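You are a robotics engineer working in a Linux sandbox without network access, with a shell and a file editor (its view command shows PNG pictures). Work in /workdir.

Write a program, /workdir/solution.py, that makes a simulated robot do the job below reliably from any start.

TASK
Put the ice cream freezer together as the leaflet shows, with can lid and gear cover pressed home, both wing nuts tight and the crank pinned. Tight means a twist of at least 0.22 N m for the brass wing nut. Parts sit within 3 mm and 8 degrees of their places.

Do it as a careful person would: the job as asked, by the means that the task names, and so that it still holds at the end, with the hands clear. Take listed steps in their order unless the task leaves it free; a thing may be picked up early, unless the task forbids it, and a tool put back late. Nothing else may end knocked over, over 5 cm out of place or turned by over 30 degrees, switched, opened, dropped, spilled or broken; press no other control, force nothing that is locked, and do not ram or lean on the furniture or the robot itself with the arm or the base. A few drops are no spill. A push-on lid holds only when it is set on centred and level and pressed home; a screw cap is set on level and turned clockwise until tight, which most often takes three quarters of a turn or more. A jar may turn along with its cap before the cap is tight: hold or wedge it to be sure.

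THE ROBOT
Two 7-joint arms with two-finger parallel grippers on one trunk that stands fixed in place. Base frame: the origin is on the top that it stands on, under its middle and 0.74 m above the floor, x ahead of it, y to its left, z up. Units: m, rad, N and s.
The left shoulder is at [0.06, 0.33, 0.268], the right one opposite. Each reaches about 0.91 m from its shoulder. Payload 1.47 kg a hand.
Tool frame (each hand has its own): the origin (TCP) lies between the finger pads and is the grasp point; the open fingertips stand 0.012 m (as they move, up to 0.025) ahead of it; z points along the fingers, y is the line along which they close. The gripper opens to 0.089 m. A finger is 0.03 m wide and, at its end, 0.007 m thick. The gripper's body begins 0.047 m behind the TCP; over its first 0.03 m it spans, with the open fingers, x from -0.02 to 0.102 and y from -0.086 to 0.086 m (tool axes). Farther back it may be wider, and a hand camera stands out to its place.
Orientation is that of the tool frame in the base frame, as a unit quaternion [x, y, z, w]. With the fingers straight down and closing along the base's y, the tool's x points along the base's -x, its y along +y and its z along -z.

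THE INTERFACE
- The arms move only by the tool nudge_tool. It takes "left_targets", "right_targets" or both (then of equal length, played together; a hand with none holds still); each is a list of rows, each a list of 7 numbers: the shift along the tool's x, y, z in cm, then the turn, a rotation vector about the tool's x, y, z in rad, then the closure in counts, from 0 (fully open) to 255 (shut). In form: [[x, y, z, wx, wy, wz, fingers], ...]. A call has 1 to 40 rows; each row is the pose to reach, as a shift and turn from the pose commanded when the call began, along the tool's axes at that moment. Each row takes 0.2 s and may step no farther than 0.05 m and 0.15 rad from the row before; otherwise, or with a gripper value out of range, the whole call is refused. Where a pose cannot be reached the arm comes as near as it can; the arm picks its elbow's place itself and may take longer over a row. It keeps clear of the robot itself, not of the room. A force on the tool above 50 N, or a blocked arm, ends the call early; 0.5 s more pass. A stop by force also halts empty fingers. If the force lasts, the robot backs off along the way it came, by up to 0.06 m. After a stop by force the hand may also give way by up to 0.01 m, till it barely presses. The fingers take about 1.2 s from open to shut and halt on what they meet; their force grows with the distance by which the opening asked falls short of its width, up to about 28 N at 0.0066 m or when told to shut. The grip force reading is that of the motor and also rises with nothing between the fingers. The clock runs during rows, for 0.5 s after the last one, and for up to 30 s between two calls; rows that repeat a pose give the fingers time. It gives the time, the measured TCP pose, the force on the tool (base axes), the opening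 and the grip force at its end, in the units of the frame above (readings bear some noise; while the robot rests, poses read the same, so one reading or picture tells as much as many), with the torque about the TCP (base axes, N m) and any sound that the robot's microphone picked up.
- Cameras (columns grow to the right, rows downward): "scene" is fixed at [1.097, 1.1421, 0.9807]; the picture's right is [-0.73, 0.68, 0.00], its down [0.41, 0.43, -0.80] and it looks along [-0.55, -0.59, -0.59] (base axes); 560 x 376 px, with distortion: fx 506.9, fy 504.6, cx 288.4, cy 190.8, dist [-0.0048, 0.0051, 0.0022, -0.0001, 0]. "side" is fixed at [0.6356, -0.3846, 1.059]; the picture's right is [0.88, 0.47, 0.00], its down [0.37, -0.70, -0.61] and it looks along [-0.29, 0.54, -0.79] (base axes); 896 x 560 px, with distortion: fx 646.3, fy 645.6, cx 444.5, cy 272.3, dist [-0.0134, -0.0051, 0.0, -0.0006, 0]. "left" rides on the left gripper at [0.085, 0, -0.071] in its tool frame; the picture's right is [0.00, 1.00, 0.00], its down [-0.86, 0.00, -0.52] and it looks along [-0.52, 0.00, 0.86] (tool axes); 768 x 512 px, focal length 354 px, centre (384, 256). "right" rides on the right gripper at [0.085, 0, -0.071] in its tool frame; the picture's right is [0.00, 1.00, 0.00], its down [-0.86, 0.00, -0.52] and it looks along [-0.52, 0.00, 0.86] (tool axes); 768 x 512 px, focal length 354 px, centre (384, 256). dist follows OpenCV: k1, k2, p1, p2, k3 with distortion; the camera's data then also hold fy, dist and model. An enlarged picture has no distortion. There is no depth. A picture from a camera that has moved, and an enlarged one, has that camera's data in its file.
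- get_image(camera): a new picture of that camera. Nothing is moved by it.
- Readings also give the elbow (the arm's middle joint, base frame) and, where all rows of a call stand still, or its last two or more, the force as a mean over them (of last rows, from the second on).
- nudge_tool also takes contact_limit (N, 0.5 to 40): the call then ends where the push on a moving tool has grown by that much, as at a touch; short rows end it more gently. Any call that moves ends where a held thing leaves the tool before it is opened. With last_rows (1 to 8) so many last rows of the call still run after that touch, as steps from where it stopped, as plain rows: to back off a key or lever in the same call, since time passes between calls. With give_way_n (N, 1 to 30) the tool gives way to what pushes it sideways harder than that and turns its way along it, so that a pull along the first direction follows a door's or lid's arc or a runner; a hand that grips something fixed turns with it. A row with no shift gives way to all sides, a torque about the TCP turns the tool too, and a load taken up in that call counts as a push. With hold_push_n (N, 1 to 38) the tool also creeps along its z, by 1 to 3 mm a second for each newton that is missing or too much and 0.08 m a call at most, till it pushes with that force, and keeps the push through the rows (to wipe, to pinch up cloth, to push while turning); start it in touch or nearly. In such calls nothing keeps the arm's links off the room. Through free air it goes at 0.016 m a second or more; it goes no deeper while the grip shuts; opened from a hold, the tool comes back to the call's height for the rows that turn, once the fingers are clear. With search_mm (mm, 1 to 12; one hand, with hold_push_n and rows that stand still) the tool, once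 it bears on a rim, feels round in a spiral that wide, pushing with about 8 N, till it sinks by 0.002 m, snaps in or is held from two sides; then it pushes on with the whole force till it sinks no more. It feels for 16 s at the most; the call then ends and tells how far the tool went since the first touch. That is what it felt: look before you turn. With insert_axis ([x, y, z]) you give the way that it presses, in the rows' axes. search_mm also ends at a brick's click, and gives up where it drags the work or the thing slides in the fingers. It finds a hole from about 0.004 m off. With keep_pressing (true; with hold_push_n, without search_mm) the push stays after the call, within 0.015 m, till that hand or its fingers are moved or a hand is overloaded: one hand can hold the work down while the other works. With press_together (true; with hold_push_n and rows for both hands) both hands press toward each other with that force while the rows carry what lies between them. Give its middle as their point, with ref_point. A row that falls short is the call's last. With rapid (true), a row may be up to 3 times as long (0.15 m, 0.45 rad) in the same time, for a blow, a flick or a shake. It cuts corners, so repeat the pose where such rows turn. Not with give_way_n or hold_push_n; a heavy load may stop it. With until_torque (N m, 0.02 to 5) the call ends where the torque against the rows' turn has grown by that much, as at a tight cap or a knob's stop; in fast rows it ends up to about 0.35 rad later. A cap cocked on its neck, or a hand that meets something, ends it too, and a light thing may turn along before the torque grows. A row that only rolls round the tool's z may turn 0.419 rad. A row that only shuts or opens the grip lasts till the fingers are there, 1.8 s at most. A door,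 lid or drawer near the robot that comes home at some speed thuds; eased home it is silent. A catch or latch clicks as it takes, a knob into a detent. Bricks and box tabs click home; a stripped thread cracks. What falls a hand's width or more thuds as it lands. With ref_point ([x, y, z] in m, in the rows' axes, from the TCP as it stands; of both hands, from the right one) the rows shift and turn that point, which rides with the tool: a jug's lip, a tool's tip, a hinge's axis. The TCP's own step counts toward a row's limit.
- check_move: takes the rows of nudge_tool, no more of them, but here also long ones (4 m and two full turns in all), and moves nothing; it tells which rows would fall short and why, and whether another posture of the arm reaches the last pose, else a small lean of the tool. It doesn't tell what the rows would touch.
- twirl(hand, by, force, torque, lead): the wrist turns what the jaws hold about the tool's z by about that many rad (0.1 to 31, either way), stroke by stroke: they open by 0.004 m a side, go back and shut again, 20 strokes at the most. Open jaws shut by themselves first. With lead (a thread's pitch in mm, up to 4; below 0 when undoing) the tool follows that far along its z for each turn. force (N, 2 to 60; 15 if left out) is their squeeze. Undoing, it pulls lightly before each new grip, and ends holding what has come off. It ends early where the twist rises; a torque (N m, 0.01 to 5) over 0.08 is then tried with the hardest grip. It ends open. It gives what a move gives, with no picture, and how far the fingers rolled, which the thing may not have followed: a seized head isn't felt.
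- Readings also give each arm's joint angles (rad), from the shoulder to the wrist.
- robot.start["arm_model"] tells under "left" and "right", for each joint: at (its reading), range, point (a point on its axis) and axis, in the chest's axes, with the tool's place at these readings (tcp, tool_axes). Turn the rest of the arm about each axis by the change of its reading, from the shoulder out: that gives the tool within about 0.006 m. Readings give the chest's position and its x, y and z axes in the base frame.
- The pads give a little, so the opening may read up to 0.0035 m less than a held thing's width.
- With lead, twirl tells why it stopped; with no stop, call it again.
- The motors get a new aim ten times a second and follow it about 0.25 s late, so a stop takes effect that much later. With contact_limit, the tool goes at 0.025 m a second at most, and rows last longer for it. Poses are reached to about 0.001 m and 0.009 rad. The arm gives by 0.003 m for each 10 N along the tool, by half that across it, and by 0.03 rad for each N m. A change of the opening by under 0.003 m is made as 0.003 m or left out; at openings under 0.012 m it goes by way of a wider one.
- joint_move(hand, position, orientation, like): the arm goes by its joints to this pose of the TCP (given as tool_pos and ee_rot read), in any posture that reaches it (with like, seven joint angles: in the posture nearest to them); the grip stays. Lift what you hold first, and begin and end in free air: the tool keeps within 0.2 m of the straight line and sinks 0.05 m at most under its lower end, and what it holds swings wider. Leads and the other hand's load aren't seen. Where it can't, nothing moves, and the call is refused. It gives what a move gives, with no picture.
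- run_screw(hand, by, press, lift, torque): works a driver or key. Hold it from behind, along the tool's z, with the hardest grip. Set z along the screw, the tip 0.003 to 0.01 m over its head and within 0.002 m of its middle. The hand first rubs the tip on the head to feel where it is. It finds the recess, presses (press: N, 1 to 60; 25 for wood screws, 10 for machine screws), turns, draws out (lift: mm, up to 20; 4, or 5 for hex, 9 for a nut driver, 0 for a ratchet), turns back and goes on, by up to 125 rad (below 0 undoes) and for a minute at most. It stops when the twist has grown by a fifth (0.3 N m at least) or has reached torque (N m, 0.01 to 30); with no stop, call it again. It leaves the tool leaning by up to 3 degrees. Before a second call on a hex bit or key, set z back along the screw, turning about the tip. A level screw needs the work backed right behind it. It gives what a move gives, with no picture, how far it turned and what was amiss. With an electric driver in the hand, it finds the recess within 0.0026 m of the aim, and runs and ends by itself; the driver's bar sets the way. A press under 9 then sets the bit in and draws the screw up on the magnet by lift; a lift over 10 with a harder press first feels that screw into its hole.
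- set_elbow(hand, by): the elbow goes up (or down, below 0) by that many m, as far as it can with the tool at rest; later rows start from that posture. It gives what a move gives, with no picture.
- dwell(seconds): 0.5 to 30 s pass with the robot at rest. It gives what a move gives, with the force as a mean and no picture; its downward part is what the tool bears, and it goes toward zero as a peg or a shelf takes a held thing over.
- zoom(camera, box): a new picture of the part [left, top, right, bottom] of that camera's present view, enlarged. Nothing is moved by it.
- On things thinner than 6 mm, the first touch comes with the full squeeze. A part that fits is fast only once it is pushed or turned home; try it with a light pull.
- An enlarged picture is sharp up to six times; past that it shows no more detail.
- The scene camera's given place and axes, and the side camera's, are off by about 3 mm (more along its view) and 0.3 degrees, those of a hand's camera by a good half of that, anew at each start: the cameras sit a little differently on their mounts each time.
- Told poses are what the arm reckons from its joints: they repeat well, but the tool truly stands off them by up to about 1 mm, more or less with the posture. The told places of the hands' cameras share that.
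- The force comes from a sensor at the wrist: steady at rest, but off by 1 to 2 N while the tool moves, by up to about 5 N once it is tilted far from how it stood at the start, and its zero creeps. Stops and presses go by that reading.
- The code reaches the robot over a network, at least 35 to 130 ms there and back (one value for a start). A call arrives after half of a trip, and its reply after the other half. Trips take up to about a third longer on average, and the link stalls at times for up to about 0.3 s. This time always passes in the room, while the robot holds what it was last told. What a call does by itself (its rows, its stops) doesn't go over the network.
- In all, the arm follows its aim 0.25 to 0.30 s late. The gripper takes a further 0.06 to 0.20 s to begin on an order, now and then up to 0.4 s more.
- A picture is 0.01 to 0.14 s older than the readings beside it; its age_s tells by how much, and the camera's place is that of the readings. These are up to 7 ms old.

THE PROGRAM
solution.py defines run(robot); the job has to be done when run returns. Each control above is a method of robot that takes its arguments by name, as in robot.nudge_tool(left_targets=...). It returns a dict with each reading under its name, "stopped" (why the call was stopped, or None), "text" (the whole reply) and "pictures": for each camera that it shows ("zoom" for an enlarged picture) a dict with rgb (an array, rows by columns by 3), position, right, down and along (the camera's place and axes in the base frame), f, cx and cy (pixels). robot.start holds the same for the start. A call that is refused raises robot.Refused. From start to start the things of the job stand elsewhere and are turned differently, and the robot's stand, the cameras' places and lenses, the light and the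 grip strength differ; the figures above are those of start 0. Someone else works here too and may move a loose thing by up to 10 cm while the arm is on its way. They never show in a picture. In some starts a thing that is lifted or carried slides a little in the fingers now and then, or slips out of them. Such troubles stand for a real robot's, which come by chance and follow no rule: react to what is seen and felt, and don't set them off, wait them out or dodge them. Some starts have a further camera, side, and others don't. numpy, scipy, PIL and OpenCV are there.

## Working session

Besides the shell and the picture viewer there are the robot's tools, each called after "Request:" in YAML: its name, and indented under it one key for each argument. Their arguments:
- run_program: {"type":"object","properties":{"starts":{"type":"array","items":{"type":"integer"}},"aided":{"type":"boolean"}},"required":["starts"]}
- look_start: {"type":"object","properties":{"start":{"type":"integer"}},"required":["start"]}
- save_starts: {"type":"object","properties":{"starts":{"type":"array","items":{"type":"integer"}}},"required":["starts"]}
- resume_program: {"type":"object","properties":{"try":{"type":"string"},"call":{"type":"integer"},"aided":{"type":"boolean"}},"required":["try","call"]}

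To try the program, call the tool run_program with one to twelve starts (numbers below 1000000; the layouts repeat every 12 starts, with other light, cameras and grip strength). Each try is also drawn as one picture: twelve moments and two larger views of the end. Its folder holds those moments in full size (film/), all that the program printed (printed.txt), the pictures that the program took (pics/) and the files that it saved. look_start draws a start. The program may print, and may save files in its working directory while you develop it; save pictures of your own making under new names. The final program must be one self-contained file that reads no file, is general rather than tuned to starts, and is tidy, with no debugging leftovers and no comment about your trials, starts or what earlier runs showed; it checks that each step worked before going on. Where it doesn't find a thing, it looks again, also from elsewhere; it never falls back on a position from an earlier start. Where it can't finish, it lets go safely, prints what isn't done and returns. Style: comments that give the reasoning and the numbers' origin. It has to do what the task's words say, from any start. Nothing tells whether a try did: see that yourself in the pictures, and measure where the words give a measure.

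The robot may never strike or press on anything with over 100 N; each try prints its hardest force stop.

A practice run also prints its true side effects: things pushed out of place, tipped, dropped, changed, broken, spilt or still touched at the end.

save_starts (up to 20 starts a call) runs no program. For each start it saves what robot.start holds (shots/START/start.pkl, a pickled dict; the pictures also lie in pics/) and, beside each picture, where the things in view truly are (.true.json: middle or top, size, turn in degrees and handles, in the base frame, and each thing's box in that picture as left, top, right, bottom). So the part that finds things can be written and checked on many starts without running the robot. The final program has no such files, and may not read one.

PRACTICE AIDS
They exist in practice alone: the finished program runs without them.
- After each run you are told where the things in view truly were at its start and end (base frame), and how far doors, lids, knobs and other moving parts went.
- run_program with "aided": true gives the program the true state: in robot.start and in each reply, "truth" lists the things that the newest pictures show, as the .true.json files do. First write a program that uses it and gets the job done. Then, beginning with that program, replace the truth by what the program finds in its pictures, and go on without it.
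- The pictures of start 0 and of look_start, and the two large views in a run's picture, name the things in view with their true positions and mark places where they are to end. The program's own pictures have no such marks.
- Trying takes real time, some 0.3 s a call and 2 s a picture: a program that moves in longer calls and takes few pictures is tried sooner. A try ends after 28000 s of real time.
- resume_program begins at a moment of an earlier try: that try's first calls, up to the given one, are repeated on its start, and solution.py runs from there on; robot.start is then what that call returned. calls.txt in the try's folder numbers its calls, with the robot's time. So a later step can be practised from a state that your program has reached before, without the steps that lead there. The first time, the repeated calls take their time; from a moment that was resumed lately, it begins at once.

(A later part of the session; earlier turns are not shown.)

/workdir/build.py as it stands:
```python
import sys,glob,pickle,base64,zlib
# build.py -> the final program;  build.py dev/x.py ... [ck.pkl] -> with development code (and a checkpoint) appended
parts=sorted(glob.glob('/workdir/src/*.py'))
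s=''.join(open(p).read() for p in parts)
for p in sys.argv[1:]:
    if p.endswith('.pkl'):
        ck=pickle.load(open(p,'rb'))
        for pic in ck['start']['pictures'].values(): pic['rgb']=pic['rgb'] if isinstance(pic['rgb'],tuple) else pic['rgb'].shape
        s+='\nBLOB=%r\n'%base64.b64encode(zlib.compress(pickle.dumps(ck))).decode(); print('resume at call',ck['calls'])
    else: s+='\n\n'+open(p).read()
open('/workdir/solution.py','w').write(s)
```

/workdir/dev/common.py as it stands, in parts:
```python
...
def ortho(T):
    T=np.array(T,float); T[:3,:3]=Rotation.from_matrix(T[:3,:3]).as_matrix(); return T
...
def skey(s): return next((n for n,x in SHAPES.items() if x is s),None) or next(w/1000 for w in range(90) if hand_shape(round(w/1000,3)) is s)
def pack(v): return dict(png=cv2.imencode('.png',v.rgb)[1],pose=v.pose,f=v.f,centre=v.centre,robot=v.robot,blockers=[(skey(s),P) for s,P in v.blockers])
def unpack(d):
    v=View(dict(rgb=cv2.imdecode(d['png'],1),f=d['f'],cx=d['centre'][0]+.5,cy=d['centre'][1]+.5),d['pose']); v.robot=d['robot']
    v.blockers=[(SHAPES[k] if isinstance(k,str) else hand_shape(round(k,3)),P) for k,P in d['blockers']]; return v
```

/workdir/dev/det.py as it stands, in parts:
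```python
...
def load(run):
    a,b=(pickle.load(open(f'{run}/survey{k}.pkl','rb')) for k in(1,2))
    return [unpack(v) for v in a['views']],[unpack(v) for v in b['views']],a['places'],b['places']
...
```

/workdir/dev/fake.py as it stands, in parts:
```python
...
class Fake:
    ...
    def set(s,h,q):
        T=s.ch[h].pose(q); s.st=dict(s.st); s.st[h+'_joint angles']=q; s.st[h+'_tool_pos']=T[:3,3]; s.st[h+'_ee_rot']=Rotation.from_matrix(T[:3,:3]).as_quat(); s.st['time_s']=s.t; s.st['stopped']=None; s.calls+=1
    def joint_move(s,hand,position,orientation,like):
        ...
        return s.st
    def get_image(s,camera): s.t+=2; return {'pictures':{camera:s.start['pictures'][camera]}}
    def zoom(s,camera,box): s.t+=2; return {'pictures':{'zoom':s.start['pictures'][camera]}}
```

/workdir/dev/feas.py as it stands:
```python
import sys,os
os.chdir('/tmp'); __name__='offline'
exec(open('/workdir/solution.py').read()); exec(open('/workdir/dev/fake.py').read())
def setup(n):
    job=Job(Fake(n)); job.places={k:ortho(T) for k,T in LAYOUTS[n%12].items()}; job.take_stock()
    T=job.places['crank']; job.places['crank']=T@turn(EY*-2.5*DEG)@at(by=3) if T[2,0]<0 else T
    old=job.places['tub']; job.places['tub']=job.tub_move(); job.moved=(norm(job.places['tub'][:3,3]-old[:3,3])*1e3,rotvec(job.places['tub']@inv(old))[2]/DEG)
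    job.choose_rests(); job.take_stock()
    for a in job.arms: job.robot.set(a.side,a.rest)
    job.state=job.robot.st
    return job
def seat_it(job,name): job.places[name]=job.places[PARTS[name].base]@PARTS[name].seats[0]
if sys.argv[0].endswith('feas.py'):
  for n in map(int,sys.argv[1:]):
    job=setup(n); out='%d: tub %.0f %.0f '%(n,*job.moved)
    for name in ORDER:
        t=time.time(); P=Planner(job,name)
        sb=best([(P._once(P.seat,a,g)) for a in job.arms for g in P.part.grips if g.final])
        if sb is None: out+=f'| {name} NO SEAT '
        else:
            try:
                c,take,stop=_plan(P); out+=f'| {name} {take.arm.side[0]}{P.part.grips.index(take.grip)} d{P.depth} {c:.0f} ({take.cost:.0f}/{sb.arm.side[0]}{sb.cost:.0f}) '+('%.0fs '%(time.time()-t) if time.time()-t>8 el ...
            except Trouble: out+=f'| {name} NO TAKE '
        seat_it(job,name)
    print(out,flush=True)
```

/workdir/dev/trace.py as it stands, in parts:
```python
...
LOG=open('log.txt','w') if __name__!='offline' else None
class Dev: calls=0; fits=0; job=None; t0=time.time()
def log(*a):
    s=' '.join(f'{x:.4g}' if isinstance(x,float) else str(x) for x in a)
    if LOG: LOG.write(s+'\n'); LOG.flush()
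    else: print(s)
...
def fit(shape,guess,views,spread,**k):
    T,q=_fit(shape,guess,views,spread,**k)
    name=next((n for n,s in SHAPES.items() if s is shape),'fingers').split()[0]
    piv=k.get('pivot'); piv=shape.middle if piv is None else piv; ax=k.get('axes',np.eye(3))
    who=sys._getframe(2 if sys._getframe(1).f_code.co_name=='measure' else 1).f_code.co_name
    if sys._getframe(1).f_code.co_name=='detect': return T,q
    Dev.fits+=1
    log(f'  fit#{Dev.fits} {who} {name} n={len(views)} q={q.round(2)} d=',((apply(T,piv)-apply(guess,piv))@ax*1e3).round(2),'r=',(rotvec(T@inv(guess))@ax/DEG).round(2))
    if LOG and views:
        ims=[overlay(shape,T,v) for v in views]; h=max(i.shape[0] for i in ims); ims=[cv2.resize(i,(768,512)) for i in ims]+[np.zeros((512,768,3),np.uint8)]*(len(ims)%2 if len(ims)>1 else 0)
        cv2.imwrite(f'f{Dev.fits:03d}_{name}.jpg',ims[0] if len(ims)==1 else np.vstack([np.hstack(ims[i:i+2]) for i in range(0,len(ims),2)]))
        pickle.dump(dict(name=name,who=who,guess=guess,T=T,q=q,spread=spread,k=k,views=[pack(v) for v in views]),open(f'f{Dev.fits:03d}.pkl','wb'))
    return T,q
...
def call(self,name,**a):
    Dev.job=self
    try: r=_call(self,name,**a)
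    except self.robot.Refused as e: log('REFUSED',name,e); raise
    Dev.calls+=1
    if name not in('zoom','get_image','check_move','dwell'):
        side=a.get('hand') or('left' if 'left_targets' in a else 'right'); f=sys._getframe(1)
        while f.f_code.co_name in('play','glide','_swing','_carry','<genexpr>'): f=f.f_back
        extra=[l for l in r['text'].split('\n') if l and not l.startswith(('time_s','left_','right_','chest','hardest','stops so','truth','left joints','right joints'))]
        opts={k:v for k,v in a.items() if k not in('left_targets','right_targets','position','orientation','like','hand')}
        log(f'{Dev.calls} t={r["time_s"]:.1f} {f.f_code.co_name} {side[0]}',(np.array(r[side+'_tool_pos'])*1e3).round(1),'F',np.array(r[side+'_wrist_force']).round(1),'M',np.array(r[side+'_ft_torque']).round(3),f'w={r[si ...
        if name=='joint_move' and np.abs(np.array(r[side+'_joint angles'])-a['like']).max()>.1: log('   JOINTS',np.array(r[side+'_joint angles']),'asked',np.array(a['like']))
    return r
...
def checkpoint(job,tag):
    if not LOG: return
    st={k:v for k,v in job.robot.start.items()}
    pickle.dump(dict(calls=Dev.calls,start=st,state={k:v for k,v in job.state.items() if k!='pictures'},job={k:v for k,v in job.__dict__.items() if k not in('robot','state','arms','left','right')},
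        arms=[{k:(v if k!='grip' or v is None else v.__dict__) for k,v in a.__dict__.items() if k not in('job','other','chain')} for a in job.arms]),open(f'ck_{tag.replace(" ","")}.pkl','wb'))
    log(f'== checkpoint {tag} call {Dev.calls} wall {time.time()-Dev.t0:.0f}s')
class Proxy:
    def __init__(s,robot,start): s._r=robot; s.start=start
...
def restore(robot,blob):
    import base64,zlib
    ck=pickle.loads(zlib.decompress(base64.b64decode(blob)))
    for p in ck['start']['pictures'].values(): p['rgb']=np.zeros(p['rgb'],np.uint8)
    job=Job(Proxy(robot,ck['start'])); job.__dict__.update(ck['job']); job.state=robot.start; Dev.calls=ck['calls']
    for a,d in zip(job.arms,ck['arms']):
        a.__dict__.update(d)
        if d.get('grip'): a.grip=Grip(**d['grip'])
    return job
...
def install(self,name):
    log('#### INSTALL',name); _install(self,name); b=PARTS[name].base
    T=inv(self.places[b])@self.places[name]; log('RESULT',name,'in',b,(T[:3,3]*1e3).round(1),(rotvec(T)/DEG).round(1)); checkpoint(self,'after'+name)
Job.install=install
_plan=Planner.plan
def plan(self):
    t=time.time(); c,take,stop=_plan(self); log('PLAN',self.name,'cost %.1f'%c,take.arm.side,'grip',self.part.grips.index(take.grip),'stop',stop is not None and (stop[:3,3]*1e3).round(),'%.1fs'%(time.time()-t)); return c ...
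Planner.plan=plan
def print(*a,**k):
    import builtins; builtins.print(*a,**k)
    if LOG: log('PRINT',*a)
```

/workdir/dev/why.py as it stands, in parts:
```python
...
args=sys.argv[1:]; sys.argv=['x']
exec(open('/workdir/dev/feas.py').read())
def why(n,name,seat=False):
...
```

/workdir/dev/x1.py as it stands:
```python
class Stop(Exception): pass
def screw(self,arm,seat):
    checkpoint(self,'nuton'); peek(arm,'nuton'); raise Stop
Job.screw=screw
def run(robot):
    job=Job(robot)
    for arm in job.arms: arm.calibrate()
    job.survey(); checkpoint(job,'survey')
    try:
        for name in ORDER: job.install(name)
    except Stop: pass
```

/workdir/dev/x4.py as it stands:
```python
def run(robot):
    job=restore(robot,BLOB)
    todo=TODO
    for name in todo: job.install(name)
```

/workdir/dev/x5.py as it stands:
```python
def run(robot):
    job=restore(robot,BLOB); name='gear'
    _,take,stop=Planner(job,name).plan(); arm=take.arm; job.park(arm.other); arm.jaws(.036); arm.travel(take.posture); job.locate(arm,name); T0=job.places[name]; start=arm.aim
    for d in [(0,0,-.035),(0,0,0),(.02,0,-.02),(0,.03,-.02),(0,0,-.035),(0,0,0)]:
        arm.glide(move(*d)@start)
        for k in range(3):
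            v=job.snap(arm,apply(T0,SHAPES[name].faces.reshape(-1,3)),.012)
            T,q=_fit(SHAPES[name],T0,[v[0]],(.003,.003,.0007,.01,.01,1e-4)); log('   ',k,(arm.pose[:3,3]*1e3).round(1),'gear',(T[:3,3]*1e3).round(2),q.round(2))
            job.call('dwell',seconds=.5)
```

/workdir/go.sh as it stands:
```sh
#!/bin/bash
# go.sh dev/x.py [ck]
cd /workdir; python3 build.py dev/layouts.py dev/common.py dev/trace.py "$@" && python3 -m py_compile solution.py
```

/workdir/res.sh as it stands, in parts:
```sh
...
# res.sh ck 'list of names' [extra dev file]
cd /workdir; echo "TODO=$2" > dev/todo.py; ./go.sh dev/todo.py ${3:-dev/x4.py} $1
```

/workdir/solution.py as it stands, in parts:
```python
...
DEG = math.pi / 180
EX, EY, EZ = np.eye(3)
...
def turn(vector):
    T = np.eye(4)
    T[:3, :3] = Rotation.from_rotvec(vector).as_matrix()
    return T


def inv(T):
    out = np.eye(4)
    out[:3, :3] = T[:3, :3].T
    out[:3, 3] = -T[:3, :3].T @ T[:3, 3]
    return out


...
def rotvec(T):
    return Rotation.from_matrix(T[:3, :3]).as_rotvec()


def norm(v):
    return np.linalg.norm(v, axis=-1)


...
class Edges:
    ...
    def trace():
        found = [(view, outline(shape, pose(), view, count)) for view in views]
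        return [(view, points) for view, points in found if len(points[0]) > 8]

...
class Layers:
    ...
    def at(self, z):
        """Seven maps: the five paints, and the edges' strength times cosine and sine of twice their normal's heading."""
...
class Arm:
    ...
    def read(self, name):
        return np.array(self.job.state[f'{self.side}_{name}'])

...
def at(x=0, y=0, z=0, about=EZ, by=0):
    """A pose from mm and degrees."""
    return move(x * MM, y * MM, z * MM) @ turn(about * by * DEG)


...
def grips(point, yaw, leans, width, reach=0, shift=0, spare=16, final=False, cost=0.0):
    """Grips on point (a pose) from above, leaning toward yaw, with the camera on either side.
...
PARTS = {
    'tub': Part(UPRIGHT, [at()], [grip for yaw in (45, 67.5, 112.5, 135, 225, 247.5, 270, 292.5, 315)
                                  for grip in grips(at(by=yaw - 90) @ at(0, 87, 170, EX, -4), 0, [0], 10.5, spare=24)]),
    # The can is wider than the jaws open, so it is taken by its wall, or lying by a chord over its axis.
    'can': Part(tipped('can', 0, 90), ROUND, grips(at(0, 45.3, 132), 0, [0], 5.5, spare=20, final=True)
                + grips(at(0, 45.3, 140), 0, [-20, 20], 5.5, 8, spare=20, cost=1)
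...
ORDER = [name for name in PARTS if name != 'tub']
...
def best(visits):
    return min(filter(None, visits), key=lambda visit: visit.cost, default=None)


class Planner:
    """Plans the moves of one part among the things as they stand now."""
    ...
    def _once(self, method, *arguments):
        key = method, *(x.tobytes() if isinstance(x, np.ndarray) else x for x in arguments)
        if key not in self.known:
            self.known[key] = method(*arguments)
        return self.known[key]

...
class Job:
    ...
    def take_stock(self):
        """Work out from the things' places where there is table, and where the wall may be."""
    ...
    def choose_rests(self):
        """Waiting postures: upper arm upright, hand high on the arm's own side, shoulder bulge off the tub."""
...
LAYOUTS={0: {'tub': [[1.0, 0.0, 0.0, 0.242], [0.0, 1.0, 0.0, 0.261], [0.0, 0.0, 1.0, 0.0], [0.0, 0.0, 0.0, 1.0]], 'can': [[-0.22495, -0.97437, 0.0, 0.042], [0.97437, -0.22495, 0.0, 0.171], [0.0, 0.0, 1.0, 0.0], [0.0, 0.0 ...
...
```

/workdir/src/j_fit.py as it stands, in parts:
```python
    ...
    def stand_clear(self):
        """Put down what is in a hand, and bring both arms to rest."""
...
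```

```bash
cd /workdir; python3 - <<'E'
import re
s=open('dev/trace.py').read()
s=s.replace("'_swing'","'swing'")
s=s.replace("""    who=sys._getframe(2 if sys._getframe(1).f_code.co_name=='measure' else 1).f_code.co_name
""","""    f=sys._getframe(1)
    while f.f_code.co_name in('measure','refine'): f=f.f_back
    who=f.f_code.co_name
""")
s=s.replace("except self.robot.Refused as e: log('REFUSED',name,e); raise","except Trouble as e: log('REFUSED',name,e,a if name!='nudge_tool' else ''); raise")
s=s.replace("""job={k:v for k,v in job.__dict__.items() if k not in('robot','state','arms','left','right')},""","""job={k:(v if k!='failures' else [(a.side,T) for a,T in v]) for k,v in job.__dict__.items() if k not in('robot','state','arms','left','right')},""")
s=s.replace("""job.state=robot.start; Dev.calls=ck['calls']
""","""job.state=robot.start; Dev.calls=ck['calls']
    job.failures=[(getattr(job,a),T) for a,T in job.failures]
""")
s=s[:s.index("_plan=Planner.plan")]+'''_plan=Planner.plan
def plan(self):
    t=time.time(); r=_plan(self)
    if r is None: log('PLAN',self.name,'NONE','%.1fs'%(time.time()-t)); return r
    c,take,stop=r; log('PLAN',self.name,'cost %.1f'%c,take.arm.side,'grip',self.part.grips.index(take.grip),'stop',stop is not None and (stop[:3,3]*1e3).round(),'%.1fs'%(time.time()-t)); return r
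Planner.plan=plan
_survey=Job.survey
def survey(self):
    _survey(self); log('SURVEY lost',list(self.lost),'t=%.0f'%self.state['time_s']); checkpoint(self,'survey')
Job.survey=survey
_advance=Job.advance
def advance(self,name):
    if not any(a.held for a in self.arms): checkpoint(self,f'{Dev.calls:04d}_{name}')
    return _advance(self,name)
Job.advance=advance
_tub_move=Job.tub_move
def tub_move(self):
    t=time.time(); T=_tub_move(self); old=self.places['tub']; log('TUBMOVE',((T[:3,3]-old[:3,3])*1e3).round(),'%.0f deg'%(rotvec(T@inv(old))[2]/DEG),'%.1fs'%(time.time()-t)); return T
Job.tub_move=tub_move
def print(*a,**k):
    import builtins; builtins.print(*a,**k)
    if LOG: log('PRINT',*a)
'''
s=s.replace("log('RESULT',name,'in',b,(T[:3,3]*1e3).round(1),(rotvec(T)/DEG).round(1)); checkpoint(self,'after'+name)","log('RESULT',name,'in',b,(T[:3,3]*1e3).round(1),(rotvec(T)/DEG).round(1),'t=%.0f wall %.0f'%(self.state['time_s'],time.time()-Dev.t0))")
s=s.replace("    log(f'== checkpoint {tag} call {Dev.calls} wall {time.time()-Dev.t0:.0f}s')\n","")
open('dev/trace.py','w').write(s)
s=open('dev/common.py').read()
s=s.replace("robot=v.robot,blockers","robot=v.robot,trust=v.trust,blockers").replace("v.robot=d['robot']","v.robot=d['robot']; v.trust=d.get('trust',1.)")
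open('dev/common.py','w').write(s)
s=open('dev/fake.py').read()
s=s.replace("s.st['stopped']=None;","s.st['stopped']=None; s.st['text']='';").replace("return {'pictures'","return {'text':'','pictures'")
s+="    def dwell(s,seconds): s.t+=seconds; return s.st\n"
open('dev/fake.py','w').write(s)
open('dev/feas.py','w').write('''import sys,os
os.chdir('/tmp'); __name__='offline'
exec(open('/workdir/solution.py').read()); exec(open('/workdir/dev/fake.py').read())
def rest(job):
    for a in job.arms: job.robot.set(a.side,a.rest)
    job.state=job.robot.st
def setup(n):
    job=Job(Fake(n)); job.places={k:ortho(T) for k,T in LAYOUTS[n%12].items()}; job.take_stock()
    T=job.places['crank']; job.places['crank']=T@turn(EY*-2.5*DEG)@at(by=3) if T[2,0]<0 else T
    old=job.places['tub']; job.places['tub']=_tub_move(job); job.shifted=(norm(job.places['tub'][:3,3]-old[:3,3])*1e3,rotvec(job.places['tub']@inv(old))[2]/DEG)
    job.choose_rests(); job.take_stock(); rest(job)
    return job
def seat_it(job,name): job.places[name]=job.places[PARTS[name].base]@PARTS[name].seats[0]; job.assembly.append(name)
def feasible(job,name):
    t=time.time()
    for swing in (0,-70,90):
        job.choose_rests(swing*DEG); rest(job); P=Planner(job,name); r=_plan(P)
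        if r: break
    sb=best([(P._once(P.seat,a,g)) for a in job.arms for g in P.part.grips if g.final])
    if sb is None: return f'| {name} NO SEAT '
    if r is None: return f'| {name} NO TAKE '
    c,take,stop=r
    return f'| {name} {take.arm.side[0]}{P.part.grips.index(take.grip)} d{P.depth} {c:.0f} ({take.cost:.0f}/{sb.arm.side[0]}{sb.cost:.0f}) '+(f'sw{swing} ' if swing else '')+('%.0fs '%(time.time()-t) if time.time()-t>8 else '')
if sys.argv[0].endswith('feas.py'):
  for n in map(int,sys.argv[1:]):
    job=setup(n); out='%d: tub %.0f %.0f '%(n,*job.shifted)
    for name in ORDER:
        out+=feasible(job,name); seat_it(job,name)
    print(out,flush=True)
''')
open('dev/x4.py','w').write('''def run(robot):
    job=restore(robot,BLOB)
    try:
        for name in TODO or [n for n in ORDER if n not in job.assembly]: job.install(name)
    except Trouble as t: print('END',t)
    job.stand_clear()
''')
E
rm dev/x1.py dev/x0.py dev/x2.py dev/x3.py dev/x5.py; ./go.sh; (time python3 dev/feas.py 0 1 2 3 4 5 > /tmp/fa.txt 2>&1 &) ; time python3 dev/feas.py 8 11 6 7 9 10; sleep 20; cat /tmp/fa.txt
```

```text
8: tub 30 12 | can r1 d1 2 (1/r1) | dasher r5 d1 2 (1/r1) 9s | lid l0 d1 5 (3/r1) | frame l2 d1 9 (4/r1) | nut 1 l3 d2 12 (1/r3) | nut 2 r3 d2 8 (1/r3) | gear l0 d1 4 (1/r2) | cover l0 d1 2 (1/r1) | crank l13 d2 11 (1/l2) | pin l1 d1 5 (2/r3) 
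11: tub 42 12 | can l1 d1 2 (1/l1) | dasher r5 d1 3 (1/l1) 8s | lid l0 d1 2 (1/l1) | frame l0 d1 5 (4/l1) | nut 1 r3 d2 13 (2/r4) sw-70 | nut 2 l12 d3 15 (2/l3) 11s | gear l0 d1 5 (2/l2) | cover l0 d1 2 (1/l1) | crank l13 d2 11 (1/l2) | pin l0 d1 4 (1/r3) 
6: tub 0 0 | can r1 d1 2 (1/l0) | dasher l11 d2 5 (1/r1) 11s | lid l0 d1 3 (3/l1) | frame l0 d1 2 (1/r1) | nut 1 r12 d3 17 (1/r3) 37s | nut 2 l3 d2 9 (1/r2) | gear l0 d1 3 (1/l2) | cover l0 d1 1 (1/l1) | crank l11 d2 9 (1/l2) | pin l0 d1 4 (1/r2) 
7: tub 42 12 | can r1 d1 2 (1/r1) | dasher r5 d1 3 (1/l1) | lid r0 d1 2 (1/r1) | frame l1 d1 7 (4/r1) | nut 1 l8 d2 11 (2/r3) | nut 2 r8 d2 11 (2/r3) 9s | gear l0 d1 4 (1/r2) | cover l0 d1 3 (1/r1) | crank l13 d2 12 (2/l2) | pin l3 d1 5 (2/r3) 
9: tub 0 0 | can r1 d1 2 (1/l0) | dasher r10 d2 5 (1/l1) 11s | lid r0 d1 3 (2/l1) | frame l0 d1 1 (1/l1) | nut 1 l12 d3 12 (1/r4) 20s | nut 2 r3 d2 7 (1/l3) | gear l2 d2 7 (1/l2) | cover l0 d1 1 (1/l1) | crank l13 d2 13 (1/l2) | pin l0 d1 3 (1/l2) 
10: tub 42 0 | can r1 d1 2 (1/r1) | dasher l7 d1 3 (1/r1) 8s | lid l0 d1 4 (3/r1) | frame l0 d1 5 (4/r1) | nut 1 l3 d2 12 (1/r4) | nut 2 l8 d2 10 (2/l3) | gear l0 d1 4 (1/r2) | cover l0 d1 9 (8/r1) | crank l13 d2 11 (1/l2) | pin l0 d1 4 (1/r3) 
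0: tub 42 12 | can l1 d1 4 (3/l1) | dasher r5 d1 3 (1/l1) 9s | lid r0 d1 2 (1/r1) | frame l0 d1 7 (4/r2) | nut 1 l8 d2 10 (2/r3) | nut 2 l3 d2 11 (3/l3) | gear l0 d1 4 (1/r2) | cover l0 d1 3 (1/r1) | crank l13 d2 10 (1/l2) | pin l1 d1 5 (2/r3) 
1: tub 42 24 | can l1 d1 2 (1/l1) | dasher l4 d1 3 (2/l1) 8s | lid l3 d2 7 (2/l1) 12s | frame l0 d1 5 (4/l1) | nut 1 l12 d3 12 (1/r3) 25s | nut 2 l3 d2 9 (1/l3) | gear l0 d1 3 (1/l2) | cover l0 d1 2 (1/l1) | crank l26 d3 15 (2/l2) 26s | pin l0 d1 4 (1/l3) 
2: tub 42 0 | can r1 d1 2 (1/l1) | dasher r5 d1 3 (1/l1) | lid l0 d1 3 (2/r1) | frame l0 d1 5 (4/l1) | nut 1 r12 d3 15 (1/r4) 22s | nut 2 r3 d2 9 (1/l3) | gear l0 d1 3 (1/r2) | cover l0 d1 2 (1/r1) | crank l13 d2 12 (3/l2) | pin l0 d1 4 (1/r3) 
3: tub 42 0 | can r1 d1 2 (1/l1) | dasher l7 d1 3 (1/l1) 9s | lid l0 d1 2 (1/r1) | frame l0 d1 5 (4/l1) | nut 1 r3 d2 9 (1/r3) | nut 2 l12 d3 17 (1/l3) 15s | gear l0 d1 5 (3/r2) | cover l0 d1 2 (1/r1) | crank l11 d2 12 (1/l2) | pin l1 d1 5 (2/r3) 
4: tub 42 12 | can r1 d1 2 (1/r1) | dasher r5 d1 3 (1/r1) 8s | lid l0 d1 2 (1/r1) | frame l6 d1 10 (6/r1) | nut 1 l8 d2 14 (5/r3) | nut 2 l3 d2 11 (3/r3) | gear l0 d1 6 (4/r2) | cover l0 d1 2 (1/r1) | crank l13 d2 10 (1/l2) | pin l0 d1 5 (1/r3) 
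5: tub 42 12 | can r1 d1 2 (1/r1) | dasher l7 d1 3 (1/l1) 8s | lid l0 d1 2 (1/r1) | frame l1 d1 6 (4/r1) | nut 1 l3 d2 12 (3/r3) | nut 2 l3 d2 10 (1/l3) | gear l0 d1 4 (2/r2) | cover l0 d1 2 (1/r1) | crank l13 d2 11 (1/l2) | pin l3 d1 5 (2/r3) 
real	5m15.544s
user	5m9.858s
sys	0m3.805s

real	5m22.272s
user	5m16.325s
sys	0m2.953s
```

```bash
cd /workdir; python3 -m pyflakes solution.py 2>&1 | head; python3 - <<'E'
import pickle
s=pickle.load(open('/workdir/shots/0/start.pkl','rb')); print(s.keys()); print(s['text'][:300])
E
grep -h -i "heard" runs/0*/log.txt | cut -c1-260 | sed -E 's/.*(heard[^|]*).*/\1/' | sort | uniq -c; cat runs/029_start7/calls.txt | head -5; ls runs/029_start7 | head -30
```

```text
python3.13: No module named pyflakes
dict_keys(['stopped', 'text', 'time_s', 'left_tool_pos', 'left_ee_rot', 'left_wrist_force', 'left_ft_torque', 'left_width', 'left_grasp_force', 'left_joint angles', 'left_elbow', 'right_tool_pos', 'right_ee_rot', 'right_wrist_force', 'right_ft_torque', 'right_width', 'right_grasp_force', 'right_joint angles', 'right_elbow', 'chest position', 'chest axes', 'pictures', 'arm_model'])
time_s: 0.0
left_tool_pos: [0.3636, 0.4788, 0.4034]
left_ee_rot: [-0.002, 1.0, 0.0, -0.001]
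left_wrist_force: [0.0, 0.0, 0.0]
left_ft_torque: [0.0, 0.0, 0.0]
left_width: 0.0888
left_grasp_force: 0.0
left_joint angles: [-0.321, -0.436, -0.096, 1.955, -0.042, 1.623, 2.733]
left_elbow: [-0.014, 0.311, 
      6 heard: snap
      2 heard: thud 
1 0.1 s zoom
2 0.1 s zoom
3 0.4 s zoom
4 0.5 s zoom
5 0.7 s zoom
calls.txt
ck_afterpin.pkl
f001.pkl
f001_pin.jpg
f002.pkl
f002_pin.jpg
f003.pkl
f003_pin.jpg
f004.pkl
f004_pin.jpg
f005.pkl
f005_frame.jpg
f006.pkl
f006_pin.jpg
f007.pkl
f007_pin.jpg
f008.pkl
f008_frame.jpg
f009.pkl
f009_pin.jpg
f010.pkl
f010_pin.jpg
f011.pkl
f011_pin.jpg
film
film.png
log.txt
pics
printed.txt
solution.py
```

```bash
cd /workdir; cat > dev/lint.py <<'E'
import ast,builtins,sys,re
src=open('/workdir/solution.py').read(); t=ast.parse(src)
defined=set(dir(builtins)); attrs=set(); used={}; usedattr={}
for n in ast.walk(t):
    if isinstance(n,(ast.FunctionDef,ast.ClassDef)): defined.add(n.name); attrs.add(n.name)
    elif isinstance(n,ast.Name):
        if isinstance(n.ctx,ast.Load): used.setdefault(n.id,n.lineno)
        else: defined.add(n.id)
    elif isinstance(n,ast.arg): defined.add(n.arg)
    elif isinstance(n,ast.alias): defined.add((n.asname or n.name).split('.')[0])
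    elif isinstance(n,ast.ExceptHandler) and n.name: defined.add(n.name)
    elif isinstance(n,ast.AnnAssign): attrs.add(n.target.id)
    elif isinstance(n,ast.Attribute):
        if isinstance(n.ctx,ast.Store): attrs.add(n.attr)
        else:
            usedattr.setdefault(n.attr,None)
            if isinstance(n.value,ast.Name) and n.value.id in('self','arm','job','room','planner','part','grip','shape','view','chain','visit','trial'): usedattr[n.attr]=n.lineno
print('undefined',{k:v for k,v in used.items() if k not in defined})
print('unknown attrs',{k:v for k,v in usedattr.items() if v and k not in attrs})
print('unused names',[k for k in defined-set(dir(builtins)) if k not in used and k not in usedattr and not k.startswith('__')])
print('unused attrs',[k for k in attrs if k not in usedattr and k not in used and not k.startswith('__')])
print('long lines',[i+1 for i,l in enumerate(src.split('\n')) if len(l)>125], 'lines',src.count('\n'))
E
python3 build.py; python3 dev/lint.py; ./go.sh
```

```text
undefined {}
unknown attrs {'arm': 1815, 'posture': 2018}
unused names ['ray', 'wrap', '_']
unused attrs ['wrap', 'ray']
long lines [236, 583, 1222, 1227, 1228, 1340, 1627, 1801, 1805, 1899, 2020] lines 2108
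```

Request:
run_program:
  starts: [24,25,26,27,28,29,30,31,32,33,34,35]

```text
start 24: the program ran to its end; ended at 1060 s after 640 calls; force stops 0; side effects: none; picture: runs/030_start24/film.png
truly, at the start (base frame, m): ice cream tub middle [0.242, 0.261, 0.11], turned 90.0 degrees; cream can middle [0.042, 0.171, 0.078], turned 103.0 degrees; ice cream dasher middle [0.411, 0.138, 0.032], turned -89.0 degrees; gear frame middle [0.265, 0.463, 0.016], turned 90.0 degrees; bevel gear middle [0.39, 0.649, 0.013], turned -170.0 degrees; freezer crank middle [0.381, 0.489, 0.013], turned 78.0 degrees; crank pin middle [0.186, 0.603, 0.02], turned 10.0 degrees; cream can lid middle [0.333, -0.172, 0.014], turned 166.0 degrees; brass wing nut middle [0.321, 0.106, 0.009], turned -39.0 degrees; brass wing nut middle [0.48, 0.41, 0.009], turned -79.0 degrees; gear cover middle [0.186, 0.696, 0.018], turned 83.0 degrees; pin block middle [0.382, 0.57, 0.014], turned 90.0 degrees
truly, at the end (base frame, m): ice cream tub middle [0.277, 0.246, 0.11], turned 102.0 degrees; cream can middle [0.277, 0.245, 0.102], turned 172.0 degrees; ice cream dasher middle [0.251, 0.224, 0.221], turned 128.0 degrees; gear frame middle [0.265, 0.463, 0.016], turned 90.0 degrees; bevel gear middle [0.39, 0.649, 0.013], turned -170.0 degrees; freezer crank middle [0.381, 0.489, 0.013], turned 78.0 degrees; crank pin middle [0.186, 0.603, 0.02], turned 10.0 degrees; cream can lid middle [0.333, -0.172, 0.014], turned 166.0 degrees; brass wing nut middle [0.321, 0.106, 0.009], turned -39.0 degrees; brass wing nut middle [0.48, 0.41, 0.009], turned -79.0 degrees; gear cover middle [0.186, 0.696, 0.018], turned 83.0 degrees; pin block middle [0.382, 0.57, 0.014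], turned 90.0 degrees
the can is not where it was; trying again
the can is not where it was; trying again
the can is not where it was; trying again
the dasher is not where it was; trying again
the dasher is not to be seen; trying again
the dasher is not to be seen; trying again
the dasher is not to be seen; trying again
the dasher is not to be seen; trying again
the dasher is not to be seen; trying again
the dasher is not to be seen; trying again
the dasher is not to be seen; trying again
the dasher is not to be seen; trying again
the dasher cannot be fitted; not fitted: dasher, lid, frame, nut 1, nut 2, gear, cover, crank, pin

start 25: the simulator could not run this start; take another

start 26: the program ran to its end; ended at 1674 s after 890 calls; force stops 0; side effects: none; picture: runs/030_start26/film.png
truly, at the start (base frame, m): ice cream tub middle [0.282, 0.266, 0.11], turned 91.0 degrees; cream can middle [0.205, 0.083, 0.078], turned -49.0 degrees; ice cream dasher middle [0.363, 0.015, 0.032], turned -92.0 degrees; gear frame middle [0.265, 0.463, 0.016], turned 90.0 degrees; bevel gear middle [0.453, 0.343, 0.013], turned -68.0 degrees; freezer crank middle [0.392, 0.508, 0.013], turned 97.0 degrees; crank pin middle [0.149, 0.633, 0.02], turned -37.0 degrees; cream can lid middle [0.214, -0.168, 0.014], turned 123.0 degrees; brass wing nut middle [0.428, 0.131, 0.009], turned -88.0 degrees; brass wing nut middle [0.487, 0.192, 0.009], turned 137.0 degrees; gear cover middle [0.399, 0.644, 0.018], turned -179.0 degrees; pin block middle [0.382, 0.57, 0.014], turned 90.0 degrees
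truly, at the end (base frame, m): ice cream tub middle [0.305, 0.217, 0.11], turned 75.0 degrees; cream can middle [0.306, 0.214, 0.102], turned -34.0 degrees; ice cream dasher middle [0.306, 0.214, 0.131], turned -120.0 degrees; gear frame middle [0.318, 0.266, 0.216], turned 75.0 degrees; bevel gear middle [0.453, 0.343, 0.013], turned -68.0 degrees; freezer crank middle [0.392, 0.508, 0.013], turned 97.0 degrees; crank pin middle [0.149, 0.633, 0.02], turned -37.0 degrees; cream can lid middle [0.306, 0.214, 0.184], turned 142.0 degrees; brass wing nut middle [0.428, 0.131, 0.009], turned -88.0 degrees; brass wing nut middle [0.202, 0.243, 0.222], turned -172.0 degrees; gear cover middle [0.399, 0.644, 0.018], turned -179.0 degrees; pin block middle [0.382, 0.57, 0.014], turned 90.0 degrees; leaflet middle [-0.041, 0.667, 0.133], turned 71.0 degrees
the nut 1 lies otherwise than was thought; trying again
the nut 1 is not where it was; trying again
the nut 1 is not to be seen; trying again
the nut 1 is not to be seen; trying again
the nut 1 is not to be seen; trying again
the nut 1 is not to be seen; trying again
the nut 1 is not to be seen; trying again
the nut 1 is not to be seen; trying again
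the nut 1 is not to be seen; trying again
the nut 1 is not to be seen; trying again
the nut 1 is not to be seen; trying again
the nut 1 cannot be fitted; not fitted: nut 1, nut 2, gear, cover, crank, pin

start 27: the program ran to its end; ended at 1715 s after 939 calls; force stops 0; side effects: none; picture: runs/030_start27/film.png
truly, at the start (base frame, m): ice cream tub middle [0.275, 0.259, 0.11], turned 86.0 degrees; cream can middle [0.239, 0.057, 0.078], turned 87.0 degrees; ice cream dasher middle [0.353, -0.011, 0.032], turned -98.0 degrees; gear frame middle [0.265, 0.463, 0.016], turned 90.0 degrees; bevel gear middle [0.105, 0.596, 0.013], turned -121.0 degrees; freezer crank middle [0.344, 0.477, 0.013], turned 105.0 degrees; crank pin middle [0.165, 0.572, 0.02], turned -59.0 degrees; cream can lid middle [0.213, -0.093, 0.014], turned -77.0 degrees; brass wing nut middle [0.461, 0.126, 0.009], turned 89.0 degrees; brass wing nut middle [0.458, 0.293, 0.009], turned -94.0 degrees; gear cover middle [0.219, 0.668, 0.018], turned -160.0 degrees; leaflet middle [-0.06, 0.633, 0.133], turned 93.0 degrees
truly, at the end (base frame, m): ice cream tub middle [0.304, 0.155, 0.11], turned 42.0 degrees; cream can middle [0.304, 0.153, 0.102], turned 9.0 degrees; ice cream dasher middle [0.304, 0.153, 0.131], turned -153.0 degrees; gear frame middle [0.343, 0.189, 0.216], turned 42.0 degrees; bevel gear middle [0.105, 0.596, 0.013], turned -121.0 degrees; freezer crank middle [0.344, 0.477, 0.013], turned 105.0 degrees; crank pin middle [0.165, 0.572, 0.02], turned -59.0 degrees; cream can lid middle [0.304, 0.153, 0.184], turned -66.0 degrees; brass wing nut middle [0.461, 0.126, 0.009], turned 89.0 degrees; brass wing nut middle [0.233, 0.233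, 0.222], turned -162.0 degrees; gear cover middle [0.219, 0.668, 0.018], turned -160.0 degrees; pin block middle [0.382, 0.57, 0.014], turned 90.0 degrees
the nut 1 is not where it was; trying again
the nut 1 is not to be seen; trying again
the nut 1 is not to be seen; trying again
the nut 1 is not to be seen; trying again
the nut 1 is not to be seen; trying again
the nut 1 is not to be seen; trying again
the nut 1 is not to be seen; trying again
the nut 1 is not to be seen; trying again
the nut 1 is not to be seen; trying again
the nut 1 is not to be seen; trying again
the nut 1 cannot be fitted; not fitted: nut 1, nut 2, gear, cover, crank, pin

start 28: the program did not end by itself; ended at 9 s after 20 calls; force stops 0; side effects: none; picture: runs/030_start28/film.png
truly, at the start (base frame, m): ice cream tub middle [0.25, 0.247, 0.11], turned 87.0 degrees; cream can middle [0.052, 0.118, 0.078], turned 180.0 degrees; ice cream dasher middle [0.358, 0.017, 0.032], turned -92.0 degrees; gear frame middle [0.265, 0.463, 0.016], turned 90.0 degrees; bevel gear middle [0.085, 0.567, 0.013], turned -111.0 degrees; freezer crank middle [0.33, 0.496, 0.013], turned 81.0 degrees; crank pin middle [0.265, 0.645, 0.02], turned -178.0 degrees; cream can lid middle [0.24, -0.113, 0.014], turned -13.0 degrees; brass wing nut middle [0.426, 0.227, 0.009], turned 82.0 degrees; brass wing nut middle [0.463, 0.36, 0.009], turned -44.0 degrees; gear cover middle [0.46, 0.479, 0.018], turned 141.0 degrees; pin block middle [0.382, 0.57, 0.014], turned 90.0 degrees
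truly, at the end (base frame, m): ice cream tub middle [0.25, 0.247, 0.11], turned 87.0 degrees; cream can middle [0.052, 0.118, 0.078], turned 180.0 degrees; ice cream dasher middle [0.358, 0.017, 0.032], turned -92.0 degrees; gear frame middle [0.265, 0.463, 0.016], turned 90.0 degrees; bevel gear middle [0.085, 0.567, 0.013], turned -111.0 degrees; freezer crank middle [0.33, 0.496, 0.013], turned 81.0 degrees; crank pin middle [0.265, 0.645, 0.02], turned -178.0 degrees; cream can lid middle [0.24, -0.113, 0.014], turned -13.0 degrees; brass wing nut middle [0.426, 0.227, 0.009], turned 82.0 degrees; brass wing nut middle [0.463, 0.36, 0.009], turned -44.0 degrees; gear cover middle [0.46, 0.479, 0.018], turned 141.0 degrees; pin block middle [0.382, 0.57, 0.014], turned 90.0 degrees

start 29: the simulator could not run this start; take another

start 30: the simulator could not run this start; take another

start 31: the simulator could not run this start; take another

start 32: the program ran to its end; ended at 1364 s after 638 calls; force stops 1, the hardest at 57 N; side effects: ic dasher is still touched; picture: runs/030_start32/film.png
truly, at the start (base frame, m): ice cream tub middle [0.257, 0.237, 0.11], turned 87.0 degrees; cream can middle [0.204, 0.06, 0.078], turned -13.0 degrees; ice cream dasher middle [0.388, 0.01, 0.032], turned -74.0 degrees; gear frame middle [0.223, 0.467, 0.016], turned 88.0 degrees; bevel gear middle [0.273, 0.622, 0.013], turned -25.0 degrees; freezer crank middle [0.305, 0.49, 0.013], turned 79.0 degrees; crank pin middle [0.419, 0.265, 0.02], turned 90.0 degrees; cream can lid middle [0.108, -0.117, 0.014], turned -68.0 degrees; brass wing nut middle [0.419, 0.443, 0.009], turned 133.0 degrees; brass wing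 nut middle [0.462, 0.152, 0.009], turned 164.0 degrees; gear cover middle [0.179, 0.683, 0.018], turned -9.0 degrees; leaflet middle [-0.069, 0.62, 0.133], turned 103.0 degrees
truly, at the end (base frame, m): ice cream tub middle [0.284, 0.208, 0.11], turned 112.0 degrees; cream can middle [0.285, 0.207, 0.102], turned -110.0 degrees; ice cream dasher middle [0.478, -0.05, 0.097], turned 80.0 degrees; gear frame middle [0.223, 0.467, 0.016], turned 88.0 degrees; bevel gear middle [0.273, 0.622, 0.013], turned -25.0 degrees; freezer crank middle [0.305, 0.49, 0.013], turned 79.0 degrees; crank pin middle [0.419, 0.265, 0.02], turned 90.0 degrees; cream can lid middle [0.108, -0.117, 0.014], turned -68.0 degrees; brass wing nut middle [0.419, 0.443, 0.009], turned 133.0 degrees; brass wing nut middle [0.462, 0.152, 0.009], turned 164.0 degrees; gear cover middle [0.179, 0.683, 0.018], turned -9.0 degrees; pin block middle [0.382, 0.57, 0.014], turned 90.0 degrees
the dasher does not go home; trying again
the dasher does not go home; trying again
the dasher does not go home; trying again
the can is not where it was; trying again
the can is not where it was; trying again
the can is not where it was; trying again
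the can is not where it was; trying again
the can is not where it was; trying again
the can is not where it was; trying again
the right arm finds no free way; trying again
the can is not where it was; trying again
the can is not where it was; trying again
the can is not where it was; trying again
the can is not where it was; trying again
the dasher cannot be fitted; not fitted: dasher, lid, frame, nut 1, nut 2, gear, cover, crank, pin
the right arm was stopped on its way

start 33: the program did not end by itself; ended at 10 s after 20 calls; force stops 0; side effects: none; picture: runs/030_start33/film.png
truly, at the start (base frame, m): ice cream tub middle [0.467, 0.173, 0.11], turned 48.0 degrees; cream can middle [0.238, 0.233, 0.078], turned 130.0 degrees; ice cream dasher middle [0.339, -0.077, 0.032], turned -132.0 degrees; gear frame middle [0.585, 0.352, 0.016], turned 45.0 degrees; bevel gear middle [0.76, 0.518, 0.013], turned 117.0 degrees; freezer crank middle [0.688, 0.286, 0.013], turned 49.0 degrees; crank pin middle [0.67, 0.446, 0.02], turned 57.0 degrees; cream can lid middle [0.219, 0.045, 0.014], turned 127.0 degrees; brass wing nut middle [0.529, 0.006, 0.009], turned -175.0 degrees; brass wing nut middle [0.473, -0.067, 0.009], turned 118.0 degrees; gear cover middle [0.634, 0.589, 0.018], turned 0.0 degrees; leaflet middle [0.363, 0.657, 0.133], turned 45.0 degrees
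truly, at the end (base frame, m): ice cream tub middle [0.467, 0.173, 0.11], turned 48.0 degrees; cream can middle [0.238, 0.233, 0.078], turned 130.0 degrees; ice cream dasher middle [0.339, -0.077, 0.032], turned -132.0 degrees; gear frame middle [0.585, 0.352, 0.016], turned 45.0 degrees; bevel gear middle [0.76, 0.518, 0.013], turned 117.0 degrees; freezer crank middle [0.688, 0.286, 0.013], turned 49.0 degrees; crank pin middle [0.67, 0.446, 0.02], turned 57.0 degrees; cream can lid middle [0.219, 0.045, 0.014], turned 127.0 degrees; brass wing nut middle [0.529, 0.006, 0.009], turned -175.0 degrees; brass wing nut middle [0.473, -0.067, 0.009], turned 118.0 degrees; gear cover middle [0.634, 0.589, 0.018], turned 0.0 degrees; leaflet middle [0.363, 0.657, 0.133], turned 45.0 degrees

start 34: the simulator could not run this start; take another

start 35: the program ran to its end; ended at 901 s after 429 calls; force stops 0; side effects: none; picture: runs/030_start35/film.png
truly, at the start (base frame, m): ice cream tub middle [0.263, 0.248, 0.11], turned 86.0 degrees; cream can middle [0.267, 0.063, 0.078], turned 92.0 degrees; ice cream dasher middle [0.449, 0.109, 0.032], turned -86.0 degrees; gear frame middle [0.265, 0.463, 0.016], turned 90.0 degrees; bevel gear middle [0.131, 0.592, 0.013], turned -73.0 degrees; freezer crank middle [0.392, 0.475, 0.013], turned 79.0 degrees; crank pin middle [0.354, 0.674, 0.02], turned 173.0 degrees; cream can lid middle [0.289, -0.128, 0.014], turned -85.0 degrees; brass wing nut middle [0.068, 0.148, 0.009], turned 140.0 degrees; brass wing nut middle [0.457, 0.379, 0.009], turned -41.0 degrees; gear cover middle [0.282, 0.705, 0.018], turned 84.0 degrees; leaflet middle [-0.075, 0.661, 0.133], turned 91.0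 degrees
truly, at the end (base frame, m): ice cream tub middle [0.28, 0.23, 0.11], turned 99.0 degrees; cream can middle [0.281, 0.228, 0.102], turned 73.0 degrees; ice cream dasher middle [0.232, 0.356, 0.035], turned -39.0 degrees; gear frame middle [0.267, 0.466, 0.016], turned 90.0 degrees; bevel gear middle [0.131, 0.592, 0.013], turned -73.0 degrees; freezer crank middle [0.392, 0.475, 0.013], turned 79.0 degrees; crank pin middle [0.354, 0.674, 0.02], turned 173.0 degrees; cream can lid middle [0.289, -0.128, 0.014], turned -85.0 degrees; brass wing nut middle [0.068, 0.148, 0.009], turned 140.0 degrees; brass wing nut middle [0.457, 0.379, 0.009], turned -41.0 degrees; gear cover middle [0.282, 0.705, 0.018], turned 84.0 degrees; pin block middle [0.382, 0.57, 0.014], turned 90.0 degrees
the can does not go home; trying again
the can is not where it was; trying again
the dasher is not where it was; trying again
the can is not where it was; trying again
the can is not where it was; trying again
the can is not where it was; trying again
the dasher is not where it was; trying again
the fingers meet something beside the dasher; trying again
the fingers meet something beside the dasher; trying again
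the fingers meet something beside the dasher; trying again
the dasher lies otherwise than was thought; trying again
the fingers meet something beside the dasher; trying again
the fingers meet something beside the dasher; trying again
the dasher lies otherwise than was thought; trying again
the dasher cannot be fitted; not fitted: dasher, lid, frame, nut 1, nut 2, gear, cover, crank, pin
```

```bash
cd /workdir; ls runs | grep 030; for n in 28 33; do echo == $n; tail -n 5 runs/030_start$n/log.txt | cut -c1-200; cat runs/030_start$n/printed.txt | tail -n 5; tail -n 3 runs/030_start$n/calls.txt; done; free -m; df -h /workdir | tail -1; du -sh runs/030*
```

```text
030_start24
030_start25
030_start26
030_start27
030_start28
030_start29
030_start30
030_start31
030_start32
030_start33
030_start34
030_start35
== 28
  detect leaflet 13 True [-84. 621. 133.] 2.5s
  detect frame 13 True [266. 463.  16.] 2.3s
  detect lid 13 True [ 241. -113.   14.] 1.9s
  detect dasher 13 True [359.  16.  32.] 4.5s
  detect crank 13 True [331. 496.  13.] 18.2s
18 6.7 s get_image
19 9.0 s joint_move
20 9.1 s get_image
== 33
  detect leaflet 13 True [362. 657. 133.] 3.1s
  detect frame 13 True [585. 352.  16.] 2.3s
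  detect lid 13 True [219.  44.  14.] 2.3s
  detect dasher 13 True [339. -79.  32.] 4.7s
  detect crank 13 True [687. 284.  12.] 145.2s
18 6.9 s get_image
19 9.4 s joint_move
20 9.5 s get_image
               total        used        free      shared  buff/cache   available
Mem:            3984         302        3771          13          68        3682
Swap:              0           0           0
/dev/vda        252G  5.3G   76G   7% /
414M	runs/030_start24
16M	runs/030_start25
529M	runs/030_start26
573M	runs/030_start27
19M	runs/030_start28
14M	runs/030_start29
16M	runs/030_start30
14M	runs/030_start31
151M	runs/030_start32
19M	runs/030_start33
15M	runs/030_start34
176M	runs/030_start35
```

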